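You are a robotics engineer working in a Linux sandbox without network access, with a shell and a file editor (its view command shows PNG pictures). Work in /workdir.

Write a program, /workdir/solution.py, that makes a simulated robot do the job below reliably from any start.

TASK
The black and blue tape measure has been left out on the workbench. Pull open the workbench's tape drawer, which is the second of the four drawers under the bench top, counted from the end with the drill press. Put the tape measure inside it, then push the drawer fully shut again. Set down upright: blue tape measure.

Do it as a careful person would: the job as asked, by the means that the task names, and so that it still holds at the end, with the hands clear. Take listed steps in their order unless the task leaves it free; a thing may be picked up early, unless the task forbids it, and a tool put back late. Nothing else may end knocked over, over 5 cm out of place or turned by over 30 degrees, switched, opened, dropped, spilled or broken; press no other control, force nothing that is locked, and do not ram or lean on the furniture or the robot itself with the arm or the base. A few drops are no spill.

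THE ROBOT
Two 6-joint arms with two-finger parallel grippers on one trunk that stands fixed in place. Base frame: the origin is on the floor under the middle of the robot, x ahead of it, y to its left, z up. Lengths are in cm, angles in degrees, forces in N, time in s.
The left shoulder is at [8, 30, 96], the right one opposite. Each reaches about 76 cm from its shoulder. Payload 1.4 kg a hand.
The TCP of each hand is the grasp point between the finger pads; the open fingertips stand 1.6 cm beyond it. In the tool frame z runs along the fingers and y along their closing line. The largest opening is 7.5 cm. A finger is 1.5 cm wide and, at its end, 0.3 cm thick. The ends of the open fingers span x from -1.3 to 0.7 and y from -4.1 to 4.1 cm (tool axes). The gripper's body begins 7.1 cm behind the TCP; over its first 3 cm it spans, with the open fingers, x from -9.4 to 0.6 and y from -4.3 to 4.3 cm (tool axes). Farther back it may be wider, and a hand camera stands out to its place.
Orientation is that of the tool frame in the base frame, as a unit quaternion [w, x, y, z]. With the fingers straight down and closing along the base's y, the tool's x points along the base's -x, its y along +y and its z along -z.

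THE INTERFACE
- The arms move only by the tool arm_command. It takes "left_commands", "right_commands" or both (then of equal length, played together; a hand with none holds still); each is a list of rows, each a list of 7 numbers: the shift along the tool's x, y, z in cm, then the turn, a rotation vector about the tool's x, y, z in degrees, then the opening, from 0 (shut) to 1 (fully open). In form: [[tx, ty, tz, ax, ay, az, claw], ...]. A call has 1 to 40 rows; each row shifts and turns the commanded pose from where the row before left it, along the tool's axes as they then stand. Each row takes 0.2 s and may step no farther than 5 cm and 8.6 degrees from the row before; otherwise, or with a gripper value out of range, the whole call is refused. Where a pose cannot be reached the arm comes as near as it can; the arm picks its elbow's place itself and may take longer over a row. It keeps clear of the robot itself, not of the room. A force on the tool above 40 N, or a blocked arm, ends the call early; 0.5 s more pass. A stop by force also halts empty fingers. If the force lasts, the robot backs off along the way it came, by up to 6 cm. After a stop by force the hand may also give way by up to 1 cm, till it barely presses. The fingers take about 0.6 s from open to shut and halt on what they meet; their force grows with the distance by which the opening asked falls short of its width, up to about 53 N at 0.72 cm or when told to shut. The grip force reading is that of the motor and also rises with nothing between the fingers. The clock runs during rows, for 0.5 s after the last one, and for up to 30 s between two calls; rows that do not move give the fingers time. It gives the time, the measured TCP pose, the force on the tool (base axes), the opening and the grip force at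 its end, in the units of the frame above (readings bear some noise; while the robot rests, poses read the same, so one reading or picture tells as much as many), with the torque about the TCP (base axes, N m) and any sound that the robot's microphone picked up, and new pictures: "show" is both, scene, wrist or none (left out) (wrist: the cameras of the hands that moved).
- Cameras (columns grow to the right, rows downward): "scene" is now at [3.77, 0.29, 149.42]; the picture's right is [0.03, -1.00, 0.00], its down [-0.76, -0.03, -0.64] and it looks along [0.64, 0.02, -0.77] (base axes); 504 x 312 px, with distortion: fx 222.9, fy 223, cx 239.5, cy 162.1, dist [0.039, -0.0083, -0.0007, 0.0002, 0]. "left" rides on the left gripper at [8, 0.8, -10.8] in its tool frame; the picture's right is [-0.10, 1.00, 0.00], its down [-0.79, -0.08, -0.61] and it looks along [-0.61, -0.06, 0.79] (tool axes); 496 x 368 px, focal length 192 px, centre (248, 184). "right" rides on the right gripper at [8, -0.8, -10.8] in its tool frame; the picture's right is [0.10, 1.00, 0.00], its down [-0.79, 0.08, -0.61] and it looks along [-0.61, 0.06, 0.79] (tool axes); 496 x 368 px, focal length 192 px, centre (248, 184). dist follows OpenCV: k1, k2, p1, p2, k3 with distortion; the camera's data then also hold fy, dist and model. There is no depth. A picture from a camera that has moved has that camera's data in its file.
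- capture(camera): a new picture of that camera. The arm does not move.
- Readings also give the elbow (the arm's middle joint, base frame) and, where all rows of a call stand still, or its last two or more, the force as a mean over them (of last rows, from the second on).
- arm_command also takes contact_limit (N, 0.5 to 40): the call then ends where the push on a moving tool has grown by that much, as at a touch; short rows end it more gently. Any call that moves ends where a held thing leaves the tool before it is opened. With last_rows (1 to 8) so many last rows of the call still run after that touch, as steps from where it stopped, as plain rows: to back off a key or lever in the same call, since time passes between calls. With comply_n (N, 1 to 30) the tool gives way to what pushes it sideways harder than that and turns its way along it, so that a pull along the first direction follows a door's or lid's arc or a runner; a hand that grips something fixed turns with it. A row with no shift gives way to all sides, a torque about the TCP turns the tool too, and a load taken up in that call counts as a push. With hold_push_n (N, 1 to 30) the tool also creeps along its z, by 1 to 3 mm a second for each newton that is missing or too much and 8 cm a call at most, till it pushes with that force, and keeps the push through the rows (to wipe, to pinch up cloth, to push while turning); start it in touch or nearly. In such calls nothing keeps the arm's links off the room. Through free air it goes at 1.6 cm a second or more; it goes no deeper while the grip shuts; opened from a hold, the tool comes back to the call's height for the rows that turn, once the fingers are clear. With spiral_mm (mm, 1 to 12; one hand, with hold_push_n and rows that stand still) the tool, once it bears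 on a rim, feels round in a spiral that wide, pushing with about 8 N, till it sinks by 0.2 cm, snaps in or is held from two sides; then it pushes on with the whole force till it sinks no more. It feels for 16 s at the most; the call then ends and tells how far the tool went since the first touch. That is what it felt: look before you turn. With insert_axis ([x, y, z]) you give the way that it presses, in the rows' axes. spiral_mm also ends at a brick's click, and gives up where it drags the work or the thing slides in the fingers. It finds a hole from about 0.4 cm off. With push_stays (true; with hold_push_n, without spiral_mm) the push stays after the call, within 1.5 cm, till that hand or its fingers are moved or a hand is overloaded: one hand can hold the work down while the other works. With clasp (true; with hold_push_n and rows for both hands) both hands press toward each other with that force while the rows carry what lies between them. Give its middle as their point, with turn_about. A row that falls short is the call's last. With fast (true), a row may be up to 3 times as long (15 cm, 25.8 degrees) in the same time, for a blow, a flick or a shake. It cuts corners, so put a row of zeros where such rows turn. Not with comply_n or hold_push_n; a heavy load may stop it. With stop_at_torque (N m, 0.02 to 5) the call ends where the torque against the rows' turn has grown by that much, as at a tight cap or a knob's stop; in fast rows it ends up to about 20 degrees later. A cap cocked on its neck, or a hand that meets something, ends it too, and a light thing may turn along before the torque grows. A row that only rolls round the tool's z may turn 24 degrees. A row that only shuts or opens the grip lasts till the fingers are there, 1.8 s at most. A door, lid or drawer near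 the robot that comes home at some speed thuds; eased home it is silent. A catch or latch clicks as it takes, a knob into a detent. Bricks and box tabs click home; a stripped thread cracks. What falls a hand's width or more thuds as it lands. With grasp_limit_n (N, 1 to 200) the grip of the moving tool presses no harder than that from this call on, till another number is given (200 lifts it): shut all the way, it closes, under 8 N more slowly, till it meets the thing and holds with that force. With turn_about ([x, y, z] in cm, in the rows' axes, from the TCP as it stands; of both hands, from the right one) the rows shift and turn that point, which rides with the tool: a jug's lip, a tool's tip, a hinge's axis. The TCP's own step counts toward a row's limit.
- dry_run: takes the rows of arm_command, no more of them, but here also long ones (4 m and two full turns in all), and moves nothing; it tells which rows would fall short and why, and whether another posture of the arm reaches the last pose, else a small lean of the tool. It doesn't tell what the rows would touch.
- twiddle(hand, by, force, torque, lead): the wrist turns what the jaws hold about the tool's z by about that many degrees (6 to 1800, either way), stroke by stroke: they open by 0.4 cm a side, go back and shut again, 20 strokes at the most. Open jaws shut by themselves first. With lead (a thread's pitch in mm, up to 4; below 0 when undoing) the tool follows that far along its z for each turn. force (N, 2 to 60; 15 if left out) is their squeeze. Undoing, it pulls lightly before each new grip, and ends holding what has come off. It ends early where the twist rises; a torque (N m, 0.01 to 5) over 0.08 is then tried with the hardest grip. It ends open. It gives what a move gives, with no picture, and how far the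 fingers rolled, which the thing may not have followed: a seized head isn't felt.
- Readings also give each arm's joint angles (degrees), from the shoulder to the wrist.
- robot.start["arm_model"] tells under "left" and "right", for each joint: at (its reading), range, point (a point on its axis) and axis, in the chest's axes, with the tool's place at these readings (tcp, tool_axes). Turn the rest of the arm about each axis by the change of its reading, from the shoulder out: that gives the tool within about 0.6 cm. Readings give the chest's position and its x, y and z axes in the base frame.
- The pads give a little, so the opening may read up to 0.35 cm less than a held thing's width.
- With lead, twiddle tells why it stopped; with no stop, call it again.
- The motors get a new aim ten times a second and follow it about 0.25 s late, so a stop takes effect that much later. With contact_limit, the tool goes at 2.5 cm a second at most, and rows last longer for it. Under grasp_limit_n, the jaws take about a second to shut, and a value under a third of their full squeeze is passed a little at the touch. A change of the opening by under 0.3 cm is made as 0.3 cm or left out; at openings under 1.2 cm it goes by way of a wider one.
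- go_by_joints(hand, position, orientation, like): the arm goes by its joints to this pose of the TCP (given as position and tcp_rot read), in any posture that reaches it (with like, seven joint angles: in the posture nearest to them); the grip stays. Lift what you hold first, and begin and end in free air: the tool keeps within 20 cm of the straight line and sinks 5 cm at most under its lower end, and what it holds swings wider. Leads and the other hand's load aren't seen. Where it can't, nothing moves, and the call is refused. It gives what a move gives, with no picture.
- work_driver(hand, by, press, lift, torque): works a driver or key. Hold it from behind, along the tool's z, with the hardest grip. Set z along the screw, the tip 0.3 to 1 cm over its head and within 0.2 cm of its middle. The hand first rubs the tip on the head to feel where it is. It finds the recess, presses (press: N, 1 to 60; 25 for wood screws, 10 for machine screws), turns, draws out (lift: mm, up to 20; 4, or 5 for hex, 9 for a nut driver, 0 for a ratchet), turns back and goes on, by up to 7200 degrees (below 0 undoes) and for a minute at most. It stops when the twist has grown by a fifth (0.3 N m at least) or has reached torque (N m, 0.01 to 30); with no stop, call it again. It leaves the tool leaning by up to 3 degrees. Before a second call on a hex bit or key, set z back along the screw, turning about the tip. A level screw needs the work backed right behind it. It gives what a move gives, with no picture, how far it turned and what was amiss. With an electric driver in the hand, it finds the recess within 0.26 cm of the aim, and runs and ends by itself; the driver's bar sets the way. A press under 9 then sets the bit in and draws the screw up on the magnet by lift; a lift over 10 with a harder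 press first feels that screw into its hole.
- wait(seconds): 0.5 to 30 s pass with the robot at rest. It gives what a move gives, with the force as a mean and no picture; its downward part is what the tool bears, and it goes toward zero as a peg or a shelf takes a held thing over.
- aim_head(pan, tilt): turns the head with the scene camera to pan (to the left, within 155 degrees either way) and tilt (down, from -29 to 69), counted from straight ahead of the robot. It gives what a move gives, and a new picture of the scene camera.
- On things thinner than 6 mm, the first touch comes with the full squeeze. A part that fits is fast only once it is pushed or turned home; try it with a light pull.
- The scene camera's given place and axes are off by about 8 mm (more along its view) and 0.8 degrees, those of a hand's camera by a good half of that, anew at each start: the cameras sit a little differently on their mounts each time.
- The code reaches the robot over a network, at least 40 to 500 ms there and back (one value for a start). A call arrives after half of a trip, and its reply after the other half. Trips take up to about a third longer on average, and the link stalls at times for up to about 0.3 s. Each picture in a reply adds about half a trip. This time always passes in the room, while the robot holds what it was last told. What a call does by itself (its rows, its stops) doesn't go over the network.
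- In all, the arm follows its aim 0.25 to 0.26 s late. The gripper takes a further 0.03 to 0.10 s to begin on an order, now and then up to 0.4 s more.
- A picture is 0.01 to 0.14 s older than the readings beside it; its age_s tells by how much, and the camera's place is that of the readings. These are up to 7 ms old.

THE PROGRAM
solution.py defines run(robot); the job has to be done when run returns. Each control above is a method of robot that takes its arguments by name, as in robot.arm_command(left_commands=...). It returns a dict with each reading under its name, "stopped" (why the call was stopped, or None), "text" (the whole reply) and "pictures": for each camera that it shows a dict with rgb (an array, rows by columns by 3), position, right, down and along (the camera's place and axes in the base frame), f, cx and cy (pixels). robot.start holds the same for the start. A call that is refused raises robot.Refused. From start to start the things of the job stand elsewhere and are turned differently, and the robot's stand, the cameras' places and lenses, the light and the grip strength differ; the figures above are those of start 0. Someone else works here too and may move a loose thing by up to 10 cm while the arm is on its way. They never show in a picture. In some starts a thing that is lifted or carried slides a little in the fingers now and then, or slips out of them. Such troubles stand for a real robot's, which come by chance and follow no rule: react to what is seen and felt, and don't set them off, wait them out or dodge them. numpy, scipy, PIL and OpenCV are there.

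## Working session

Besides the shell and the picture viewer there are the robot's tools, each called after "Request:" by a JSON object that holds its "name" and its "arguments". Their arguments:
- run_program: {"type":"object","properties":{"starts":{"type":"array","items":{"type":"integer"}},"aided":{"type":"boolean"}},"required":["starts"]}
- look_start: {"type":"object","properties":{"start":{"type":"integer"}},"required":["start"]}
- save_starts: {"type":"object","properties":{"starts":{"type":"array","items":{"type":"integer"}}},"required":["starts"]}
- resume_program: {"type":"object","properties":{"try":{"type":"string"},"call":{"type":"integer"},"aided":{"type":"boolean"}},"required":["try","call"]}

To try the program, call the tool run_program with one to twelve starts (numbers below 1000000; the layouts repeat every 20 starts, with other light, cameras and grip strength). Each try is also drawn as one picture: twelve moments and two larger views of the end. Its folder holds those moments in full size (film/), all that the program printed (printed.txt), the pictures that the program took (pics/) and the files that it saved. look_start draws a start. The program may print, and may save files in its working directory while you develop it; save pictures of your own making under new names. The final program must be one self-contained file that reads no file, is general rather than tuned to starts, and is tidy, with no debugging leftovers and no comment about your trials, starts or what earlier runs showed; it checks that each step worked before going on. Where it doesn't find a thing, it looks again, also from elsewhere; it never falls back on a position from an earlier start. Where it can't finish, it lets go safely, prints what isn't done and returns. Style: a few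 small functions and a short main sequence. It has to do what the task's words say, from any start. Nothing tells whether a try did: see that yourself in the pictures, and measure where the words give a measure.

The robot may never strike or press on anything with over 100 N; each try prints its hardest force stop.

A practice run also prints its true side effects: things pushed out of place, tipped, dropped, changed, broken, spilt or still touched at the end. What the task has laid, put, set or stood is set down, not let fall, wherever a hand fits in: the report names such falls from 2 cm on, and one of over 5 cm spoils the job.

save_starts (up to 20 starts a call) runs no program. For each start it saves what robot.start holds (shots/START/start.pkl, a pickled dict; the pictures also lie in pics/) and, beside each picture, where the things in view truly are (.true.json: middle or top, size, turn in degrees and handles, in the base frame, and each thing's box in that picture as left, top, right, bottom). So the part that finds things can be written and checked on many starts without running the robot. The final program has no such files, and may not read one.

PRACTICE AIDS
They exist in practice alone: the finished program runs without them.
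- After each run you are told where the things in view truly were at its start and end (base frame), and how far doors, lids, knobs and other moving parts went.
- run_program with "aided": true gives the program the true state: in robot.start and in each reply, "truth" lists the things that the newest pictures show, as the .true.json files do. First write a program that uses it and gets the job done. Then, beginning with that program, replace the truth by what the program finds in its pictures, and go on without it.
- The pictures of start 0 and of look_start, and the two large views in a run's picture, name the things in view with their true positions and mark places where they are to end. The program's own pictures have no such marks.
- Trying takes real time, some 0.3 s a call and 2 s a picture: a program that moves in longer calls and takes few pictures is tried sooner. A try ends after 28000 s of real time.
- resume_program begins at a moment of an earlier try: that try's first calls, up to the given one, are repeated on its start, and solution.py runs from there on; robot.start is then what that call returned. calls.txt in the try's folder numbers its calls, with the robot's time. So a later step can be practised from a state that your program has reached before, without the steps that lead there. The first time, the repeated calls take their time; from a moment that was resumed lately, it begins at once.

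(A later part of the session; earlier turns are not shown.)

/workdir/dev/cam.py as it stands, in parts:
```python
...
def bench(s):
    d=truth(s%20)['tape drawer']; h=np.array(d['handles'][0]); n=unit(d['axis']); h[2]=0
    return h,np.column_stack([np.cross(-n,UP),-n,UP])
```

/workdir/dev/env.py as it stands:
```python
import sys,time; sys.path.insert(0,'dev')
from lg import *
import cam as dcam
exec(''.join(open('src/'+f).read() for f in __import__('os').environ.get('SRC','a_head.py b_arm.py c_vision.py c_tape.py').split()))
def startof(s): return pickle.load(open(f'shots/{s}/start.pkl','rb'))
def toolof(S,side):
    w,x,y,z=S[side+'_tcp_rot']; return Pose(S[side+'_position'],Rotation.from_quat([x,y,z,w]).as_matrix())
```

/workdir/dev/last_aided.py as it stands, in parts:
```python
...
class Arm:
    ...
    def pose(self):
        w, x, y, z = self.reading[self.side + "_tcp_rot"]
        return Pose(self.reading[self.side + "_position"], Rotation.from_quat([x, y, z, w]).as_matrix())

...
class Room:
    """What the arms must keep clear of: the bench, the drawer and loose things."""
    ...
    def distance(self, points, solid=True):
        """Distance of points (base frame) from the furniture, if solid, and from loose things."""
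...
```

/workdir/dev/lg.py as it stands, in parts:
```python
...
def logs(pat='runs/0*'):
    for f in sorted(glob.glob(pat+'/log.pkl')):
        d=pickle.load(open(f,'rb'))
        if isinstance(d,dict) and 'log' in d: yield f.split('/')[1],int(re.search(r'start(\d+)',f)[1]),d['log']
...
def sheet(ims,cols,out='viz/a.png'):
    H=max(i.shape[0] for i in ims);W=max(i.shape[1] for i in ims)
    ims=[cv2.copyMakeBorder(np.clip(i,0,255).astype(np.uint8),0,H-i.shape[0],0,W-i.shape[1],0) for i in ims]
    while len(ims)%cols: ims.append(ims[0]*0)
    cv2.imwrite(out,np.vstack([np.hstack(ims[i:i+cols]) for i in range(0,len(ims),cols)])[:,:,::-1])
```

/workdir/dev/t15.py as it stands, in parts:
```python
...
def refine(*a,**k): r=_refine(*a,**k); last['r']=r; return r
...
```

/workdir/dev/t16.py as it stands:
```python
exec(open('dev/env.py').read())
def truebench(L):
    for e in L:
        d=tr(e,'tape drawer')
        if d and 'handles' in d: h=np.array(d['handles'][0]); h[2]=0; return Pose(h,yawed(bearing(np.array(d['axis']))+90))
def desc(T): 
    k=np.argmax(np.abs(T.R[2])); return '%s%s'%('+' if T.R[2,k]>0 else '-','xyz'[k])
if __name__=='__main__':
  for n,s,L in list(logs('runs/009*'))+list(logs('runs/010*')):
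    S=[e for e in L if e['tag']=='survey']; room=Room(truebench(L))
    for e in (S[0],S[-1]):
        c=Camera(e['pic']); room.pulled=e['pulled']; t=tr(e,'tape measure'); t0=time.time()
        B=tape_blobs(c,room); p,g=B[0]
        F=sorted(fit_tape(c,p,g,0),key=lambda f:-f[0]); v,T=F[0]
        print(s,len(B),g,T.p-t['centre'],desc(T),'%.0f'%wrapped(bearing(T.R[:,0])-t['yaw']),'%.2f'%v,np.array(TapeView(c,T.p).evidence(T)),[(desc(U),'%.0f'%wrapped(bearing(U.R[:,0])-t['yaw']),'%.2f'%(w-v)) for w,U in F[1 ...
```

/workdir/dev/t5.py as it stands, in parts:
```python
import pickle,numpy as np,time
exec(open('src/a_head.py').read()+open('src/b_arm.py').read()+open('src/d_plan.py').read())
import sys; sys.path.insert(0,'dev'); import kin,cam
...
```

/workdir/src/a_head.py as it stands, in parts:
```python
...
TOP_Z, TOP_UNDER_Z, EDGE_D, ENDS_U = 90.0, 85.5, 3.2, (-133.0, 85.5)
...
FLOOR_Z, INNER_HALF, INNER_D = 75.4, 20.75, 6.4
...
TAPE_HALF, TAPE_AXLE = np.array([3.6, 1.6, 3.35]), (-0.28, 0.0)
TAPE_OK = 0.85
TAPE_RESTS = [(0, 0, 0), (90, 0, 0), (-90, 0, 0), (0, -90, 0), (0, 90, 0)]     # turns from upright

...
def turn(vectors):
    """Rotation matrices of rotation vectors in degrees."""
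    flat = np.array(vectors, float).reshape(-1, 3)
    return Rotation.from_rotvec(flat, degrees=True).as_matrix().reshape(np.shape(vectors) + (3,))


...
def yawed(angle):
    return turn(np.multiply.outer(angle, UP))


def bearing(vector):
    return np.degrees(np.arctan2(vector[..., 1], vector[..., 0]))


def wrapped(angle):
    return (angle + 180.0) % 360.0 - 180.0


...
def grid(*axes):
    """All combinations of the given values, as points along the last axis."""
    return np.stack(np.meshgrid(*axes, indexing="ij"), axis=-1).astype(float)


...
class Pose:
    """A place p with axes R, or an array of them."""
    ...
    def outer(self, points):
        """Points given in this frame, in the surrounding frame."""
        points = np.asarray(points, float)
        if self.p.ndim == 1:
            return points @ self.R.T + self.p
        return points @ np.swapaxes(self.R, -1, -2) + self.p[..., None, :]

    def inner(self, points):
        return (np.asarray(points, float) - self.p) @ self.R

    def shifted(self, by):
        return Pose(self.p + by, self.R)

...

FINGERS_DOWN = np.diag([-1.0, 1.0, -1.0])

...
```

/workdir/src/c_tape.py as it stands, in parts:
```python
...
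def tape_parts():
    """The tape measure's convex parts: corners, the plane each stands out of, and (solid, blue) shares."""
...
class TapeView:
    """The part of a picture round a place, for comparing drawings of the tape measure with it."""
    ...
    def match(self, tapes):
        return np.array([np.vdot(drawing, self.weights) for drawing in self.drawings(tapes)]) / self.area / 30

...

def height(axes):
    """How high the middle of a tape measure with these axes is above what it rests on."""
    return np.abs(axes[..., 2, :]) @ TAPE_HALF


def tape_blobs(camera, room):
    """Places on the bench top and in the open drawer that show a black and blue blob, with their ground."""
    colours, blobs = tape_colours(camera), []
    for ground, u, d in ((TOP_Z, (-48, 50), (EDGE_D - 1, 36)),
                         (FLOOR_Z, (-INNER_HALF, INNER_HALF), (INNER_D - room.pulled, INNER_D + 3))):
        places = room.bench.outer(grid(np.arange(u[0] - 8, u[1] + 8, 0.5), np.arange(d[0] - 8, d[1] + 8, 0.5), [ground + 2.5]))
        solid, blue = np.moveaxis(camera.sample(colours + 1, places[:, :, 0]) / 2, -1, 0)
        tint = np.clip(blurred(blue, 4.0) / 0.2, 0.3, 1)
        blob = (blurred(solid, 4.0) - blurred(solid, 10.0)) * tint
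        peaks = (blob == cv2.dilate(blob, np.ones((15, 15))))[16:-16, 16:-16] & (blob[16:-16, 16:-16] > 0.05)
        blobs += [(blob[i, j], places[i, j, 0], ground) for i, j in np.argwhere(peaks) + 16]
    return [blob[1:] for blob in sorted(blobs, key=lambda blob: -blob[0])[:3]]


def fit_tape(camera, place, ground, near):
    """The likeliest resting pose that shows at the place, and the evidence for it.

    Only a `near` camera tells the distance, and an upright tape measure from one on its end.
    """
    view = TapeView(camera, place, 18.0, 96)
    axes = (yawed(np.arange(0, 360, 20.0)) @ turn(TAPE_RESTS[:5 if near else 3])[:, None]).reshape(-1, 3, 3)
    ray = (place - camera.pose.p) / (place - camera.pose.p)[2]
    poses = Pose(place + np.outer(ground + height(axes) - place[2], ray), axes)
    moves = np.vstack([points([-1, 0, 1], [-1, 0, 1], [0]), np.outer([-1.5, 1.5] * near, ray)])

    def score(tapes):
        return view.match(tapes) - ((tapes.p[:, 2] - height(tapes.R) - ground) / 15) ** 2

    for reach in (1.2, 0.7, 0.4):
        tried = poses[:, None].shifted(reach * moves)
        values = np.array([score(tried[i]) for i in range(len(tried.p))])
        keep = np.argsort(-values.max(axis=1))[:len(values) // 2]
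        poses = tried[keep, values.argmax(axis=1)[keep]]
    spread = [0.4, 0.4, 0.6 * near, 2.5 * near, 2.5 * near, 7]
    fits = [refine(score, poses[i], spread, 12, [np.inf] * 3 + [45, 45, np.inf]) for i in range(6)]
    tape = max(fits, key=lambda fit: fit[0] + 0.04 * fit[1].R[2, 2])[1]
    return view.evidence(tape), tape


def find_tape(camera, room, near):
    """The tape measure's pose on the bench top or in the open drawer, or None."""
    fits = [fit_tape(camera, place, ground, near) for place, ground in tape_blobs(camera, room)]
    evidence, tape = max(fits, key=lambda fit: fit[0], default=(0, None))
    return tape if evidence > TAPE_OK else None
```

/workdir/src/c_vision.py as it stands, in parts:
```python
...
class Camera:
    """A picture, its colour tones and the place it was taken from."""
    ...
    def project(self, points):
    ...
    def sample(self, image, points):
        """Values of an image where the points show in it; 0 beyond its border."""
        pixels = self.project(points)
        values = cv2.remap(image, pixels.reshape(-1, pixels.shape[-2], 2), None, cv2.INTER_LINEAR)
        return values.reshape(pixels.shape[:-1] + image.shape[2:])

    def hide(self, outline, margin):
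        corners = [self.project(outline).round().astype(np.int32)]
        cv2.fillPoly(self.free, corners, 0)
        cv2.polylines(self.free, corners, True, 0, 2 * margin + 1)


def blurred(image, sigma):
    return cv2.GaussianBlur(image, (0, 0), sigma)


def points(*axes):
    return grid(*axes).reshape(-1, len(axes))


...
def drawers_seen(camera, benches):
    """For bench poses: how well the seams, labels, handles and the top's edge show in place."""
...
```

View /workdir/viz/a.png

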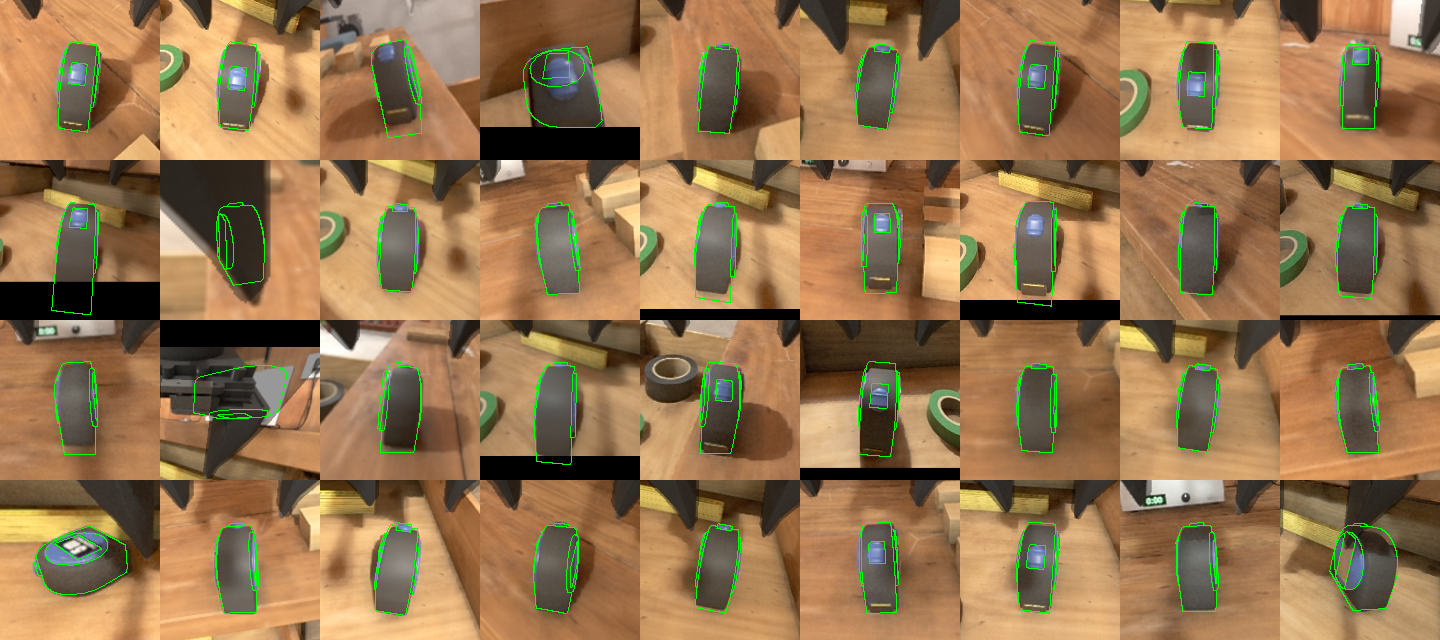

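```bash
cd /workdir && python - <<'EOF'
s=open('src/c_tape.py').read()
a=s.index('def height'); b=s.index('def tape_blobs')
s=s[:a]+s[b:]
a=s.index('def fit_tape')
s=s[:a]+'''def fit_tape(camera, place, ground, near):
    """The evidence for a tape measure resting about there, and its pose; a `near` camera tells its distance."""
    view = TapeView(camera, place, 20.0, 104)
    axes = (yawed(np.arange(0, 360, 20.0)) @ turn(TAPE_RESTS)[:, None]).reshape(-1, 3, 3)
    ray = (place - camera.pose.p) / min((place - camera.pose.p)[2], -1.0)
    poses = Pose(place + np.outer(ground + height(axes) - place[2], ray), axes)
    moves = np.vstack([points([-1, 0, 1], [-1, 0, 1], [0]), np.outer([-1.5, 1.5] * near, ray)])

    def score(tapes):
        return view.match(tapes) - ((tapes.p[:, 2] - height(tapes.R) - ground) / 15) ** 2

    for reach, share in ((1.8, 1.0), (1.0, 0.5), (0.6, 0.5), (0.3, 0.5)):
        tried = poses[:, None].shifted(reach * moves)
        values = np.array([score(tried[i]) for i in range(len(tried.p))])
        keep = np.argsort(-values.max(axis=1))[:int(len(values) * share)]
        poses = tried[keep, values.argmax(axis=1)[keep]]
    spread = [0.4, 0.4, 0.6 * near, 2.5 * near, 2.5 * near, 7]
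    fits = [refine(score, poses[i], spread, 12, [np.inf] * 3 + [45, 45, np.inf]) for i in range(5)]
    tape = max(fits, key=lambda fit: fit[0] + 0.06 * upright(fit[1]))[1]
    return view.evidence(tape), tape


def find_tape(camera, room, near=False):
    """The tape measure's pose on the bench top or in the open drawer, or None."""
    fits = [fit_tape(camera, place, ground, near) for place, ground in tape_blobs(camera, room)]
    evidence, tape = max(fits, key=lambda fit: fit[0], default=(0, None))
    return tape if evidence > (NEAR_OK if near else FAR_OK) else None


def track_tape(camera, tape):
    """The tape measure's pose refined in a close picture, or None if it is no longer there."""
    view = TapeView(camera, tape.p)
    tape = refine(view.match, tape, [0.6] * 3 + [2, 2, 4], 18, [12] * 3 + [35, 35, 60])[1]
    return tape if view.evidence(tape) > NEAR_OK else None


def loose_things(camera, bench, ground, u, d):
    """Points (bench frame) on top of whatever does not look like the wood it lies on."""
    places = grid(np.arange(*u, 0.6), np.arange(*d, 0.6), ground + np.arange(0, 5.1, 0.5))
    hue = 0.5 + camera.green / np.maximum(camera.red, 5)
    tones = np.stack([hue, -0.6 * camera.warmth], axis=-1)
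    seen = camera.sample(tones, bench.outer(places))
    odd = (seen - np.median(seen[:, :, 0], axis=(0, 1))).max(axis=-1) > 0.07
    odd &= camera.sample(camera.free, bench.outer(places)) > 0.5
    levels = cv2.morphologyEx(np.uint8(np.cumprod(odd, axis=-1).sum(axis=-1)), cv2.MORPH_OPEN, np.ones((3, 3)))
    i, j = np.nonzero(levels > 1)
    return places[i, j, levels[i, j] - 1]
'''
open('src/c_tape.py','w').write(s)
s=open('src/a_head.py').read()
s=s.replace("TAPE_OK = 0.85\n","FAR_OK, NEAR_OK = 0.85, 1.1       # least evidence in the head's and in a hand's picture\n")
s=s.replace(", (0, -90, 0), (0, 90, 0)]","]")
s=s.replace('''FINGERS_DOWN =''','''def upright(tape):
    return tape.R[2, 2] > 0.8


def height(axes):
    """How high the middle of a resting tape measure with these axes is above its ground."""
    return TAPE_HALF[np.argmax(np.abs(axes[..., 2, :]), axis=-1)]


FINGERS_DOWN =''')
open('src/a_head.py','w').write(s)
EOF
cat > dev/t19.py <<'EOF'
exec(open('dev/t16.py').read().split("if __name__")[0])
ims=[]
for n,s,L in list(logs('runs/009*'))+list(logs('runs/010*')):
    S=[e for e in L if e['tag']=='survey']; B=truebench(L); e=S[0]; c=Camera([e for e in L if e['tag']=='aim'][0]['pic'])
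    Bs=refine(lambda B: drawers_seen(c,B), B, [1.2,1.2,0,0,0,1],16)[1]; room=Room(Bs); out=[]
    for e in (S[-1],S[0]):
        c=Camera(e['pic']); room.pulled=e['pulled']; t=tr(e,'tape measure')
        T=find_tape(c,room); out+=[desc(T),Bs.inner(T.p)[:2]-B.inner(t['centre'])[:2],'%.0f'%wrapped(bearing(T.R[:,0])-t['yaw'])]
    print(s,*out)
    c.hide(T.outer(points([-3.6,3.6],[-1.6,1.6],[-3.3,3.3])),2) if 0 else None
    hull=cv2.convexHull(c.project(T.outer(tape_parts()[0][0])).round().astype(np.int32)); cv2.fillPoly(c.free,[hull],0); cv2.polylines(c.free,[hull],True,0,7)
    a=loose_things(c,Bs,TOP_Z,(-45,48),(EDGE_D+2,37)); b=loose_things(c,Bs,FLOOR_Z,(-INNER_HALF,INNER_HALF),(INNER_D-room.pulled,EDGE_D))
    g=grid(np.arange(38,-30,-.25),np.arange(-45,50,.25),[0])[:,:,0][...,[1,0,2]]; g[...,2]=np.where(g[...,1]>EDGE_D,TOP_Z,FLOOR_Z)
    im=c.sample(e['pic']['rgb'],Bs.outer(g)).copy()
    for P,z in ((a,TOP_Z),(b,FLOOR_Z)):
        for u,d,h in P: cv2.circle(im,(int((u+45)*4),int((38-d)*4)),0,(int(50*(h-z)),255,255-int(50*(h-z))),-1)
    for t in e['truth']:
        if t['name'] in('pine block','tape measure','duct tape','insulating tape','sanding block'):
            q=B.inner(Pose(t['centre'],yawed(t['yaw'])).outer(np.array([[-1,-1,0],[-1,1,0],[1,1,0],[1,-1,0]])*t['size']/2)); cv2.polylines(im,[np.int32(np.c_[(q[:,0]+45)*4,(38-q[:,1])*4])],True,(255,255,255))
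    ims.append(im)
sheet(ims[:12],4)
EOF
python dev/t19.py
```

```text
0 +z [ 0.16 -0.1 ] 4 +z [ 0.06 -0.31] 1
13 +z [ 0.43 -0.03] -4 +z [0.62 0.53] -3
2 +z [0.02 0.41] 2 +z [0.4  0.13] -173
3 +z [ 0.1 -0.2] 0 +z [ 0.29 -0.33] 3
4 +z [ 0.06 -0.31] -4 +z [-0.08 -0.55] -1
5 +z [0.01 0.47] -9 +z [-0.12  0.27] -3
11 +z [-0.    0.41] -7 +z [-0.02  0.02] 1
12 +z [ 0.35 -0.26] -3 +z [0.31 0.  ] -3
14 +z [1.37 0.19] -10 +z [1.19 0.38] -175
15 +z [-0.02  0.29] -9 +z [-0.05  0.51] 1
16 +z [0.11 0.45] -12 +z [-0.09  0.09] -0
17 +z [0.01 0.07] 1 +z [0.23 0.47] 3
18 +z [-0.11  0.47] -6 +z [-0.11  0.5 ] -4
19 -y [0.01 0.15] -1 +z [-0.1  -0.13] 2
6 +z [0.1 0.4] 4 +z [0.28 0.69] 2
7 +z [0.11 0.32] -2 +z [0.27 0.29] -173
8 +z [ 0.03 -0.35] 2 +z [ 0.03 -0.24] -1
9 +z [-0.2   0.39] 2 +z [-0.02  0.56] -3
```

View /workdir/viz/a.png

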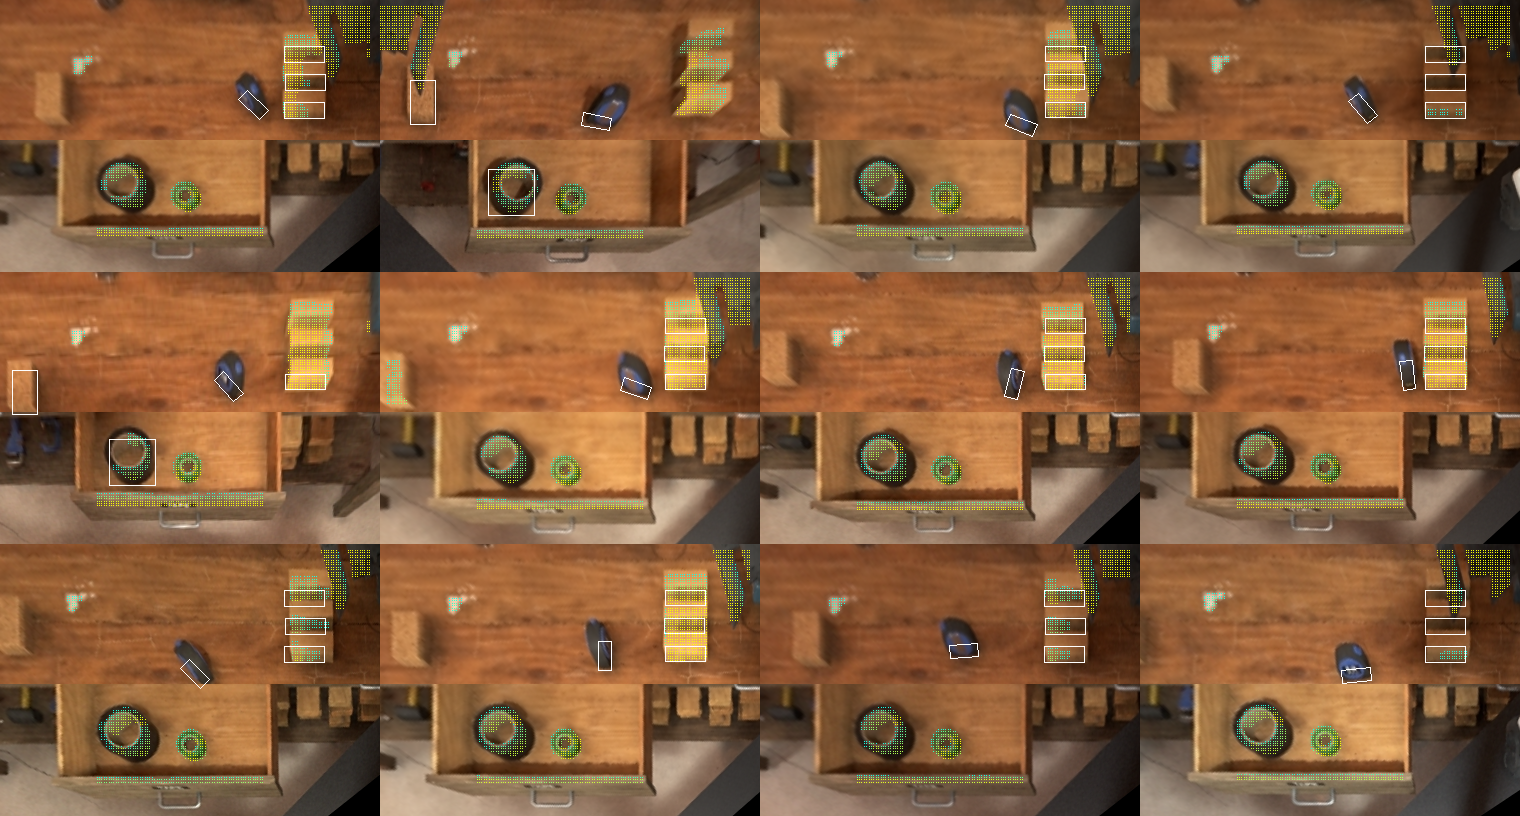

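```bash
cd /workdir && cat > dev/t20.py <<'EOF'
exec(open('dev/t16.py').read().split("if __name__")[0])
ims=[]
for n,s,L in list(logs('runs/009*'))+list(logs('runs/010*')):
    if s not in (3,14,16,17,13,4,18,7): continue
    S=[e for e in L if e['tag']=='survey']; B=truebench(L); e=S[0]; c=Camera([e for e in L if e['tag']=='aim'][0]['pic'])
    Bs=refine(lambda B: drawers_seen(c,B), B, [1.2,1.2,0,0,0,1],16)[1]; c=Camera(e['pic'])
    g=grid(np.arange(38,0,-.2),np.arange(-5,50,.2),[92])[:,:,0][...,[1,0,2]]; P=Bs.outer(g)
    hue=c.sample(0.5+blurred(c.green,.8)/np.maximum(blurred(c.red,.8),5),P); hue-=np.median(hue)
    ims+=[255*(c.sample(e['pic']['rgb'],P)/255)**.7,cv2.applyColorMap(np.uint8(np.clip(hue/.2*255+64,0,255)),cv2.COLORMAP_JET)[...,::-1]]
sheet(ims,4)
EOF
python dev/t20.py
```

```text
(no output)
```

View /workdir/viz/a.png

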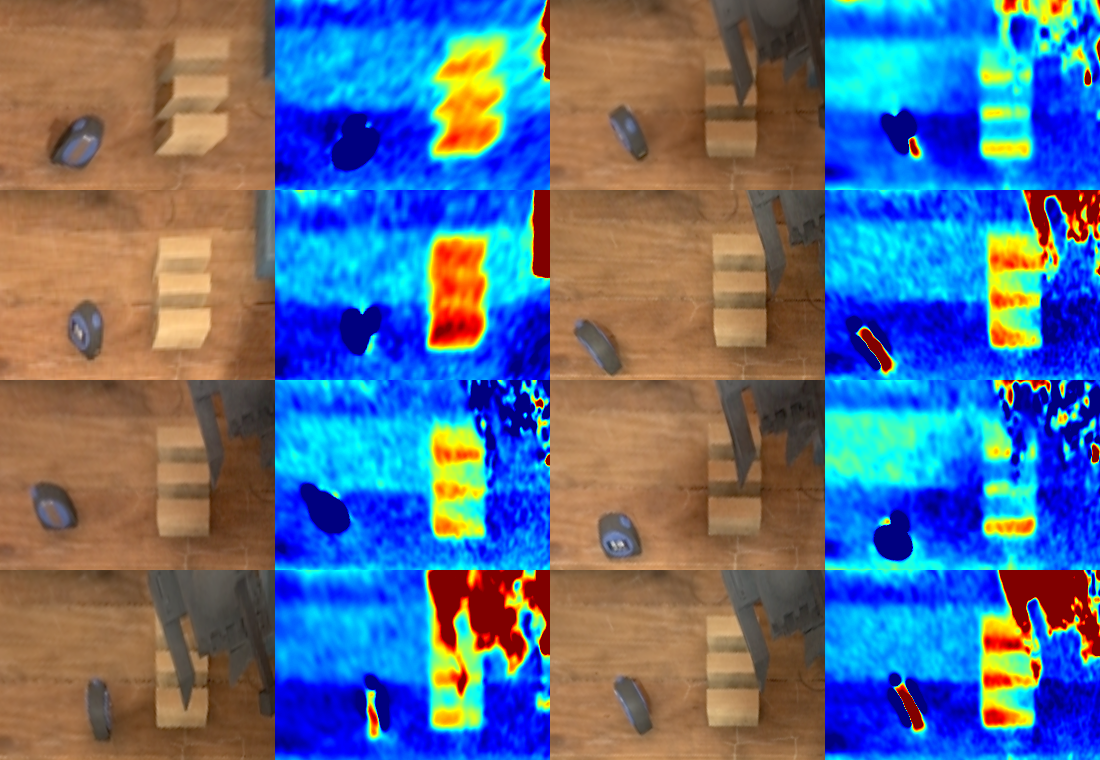

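```bash
cd /workdir && python - <<'EOF'
s=open('src/c_tape.py').read()
s=s.replace("""    tones = np.stack([hue, -0.6 * camera.warmth], axis=-1)
    seen = camera.sample(tones, bench.outer(places))
    odd = (seen - np.median(seen[:, :, 0], axis=(0, 1))).max(axis=-1) > 0.07
""","""    seen = camera.sample(np.stack([hue, -0.4 * camera.warmth], axis=-1), bench.outer(places))
    odd = (seen - np.percentile(seen, 40, axis=0)).max(axis=-1) > 0.042      # each plank has its own colour
""")
open('src/c_tape.py','w').write(s)
EOF
sed -i 's/^sheet(ims\[:12\],4)/sheet([ims[i] for i in (1,3,4,8,10,11,12,15)],4)/; s/^    print(s,\*out)//' dev/t19.py; python dev/t19.py
```

```text
(no output)
```

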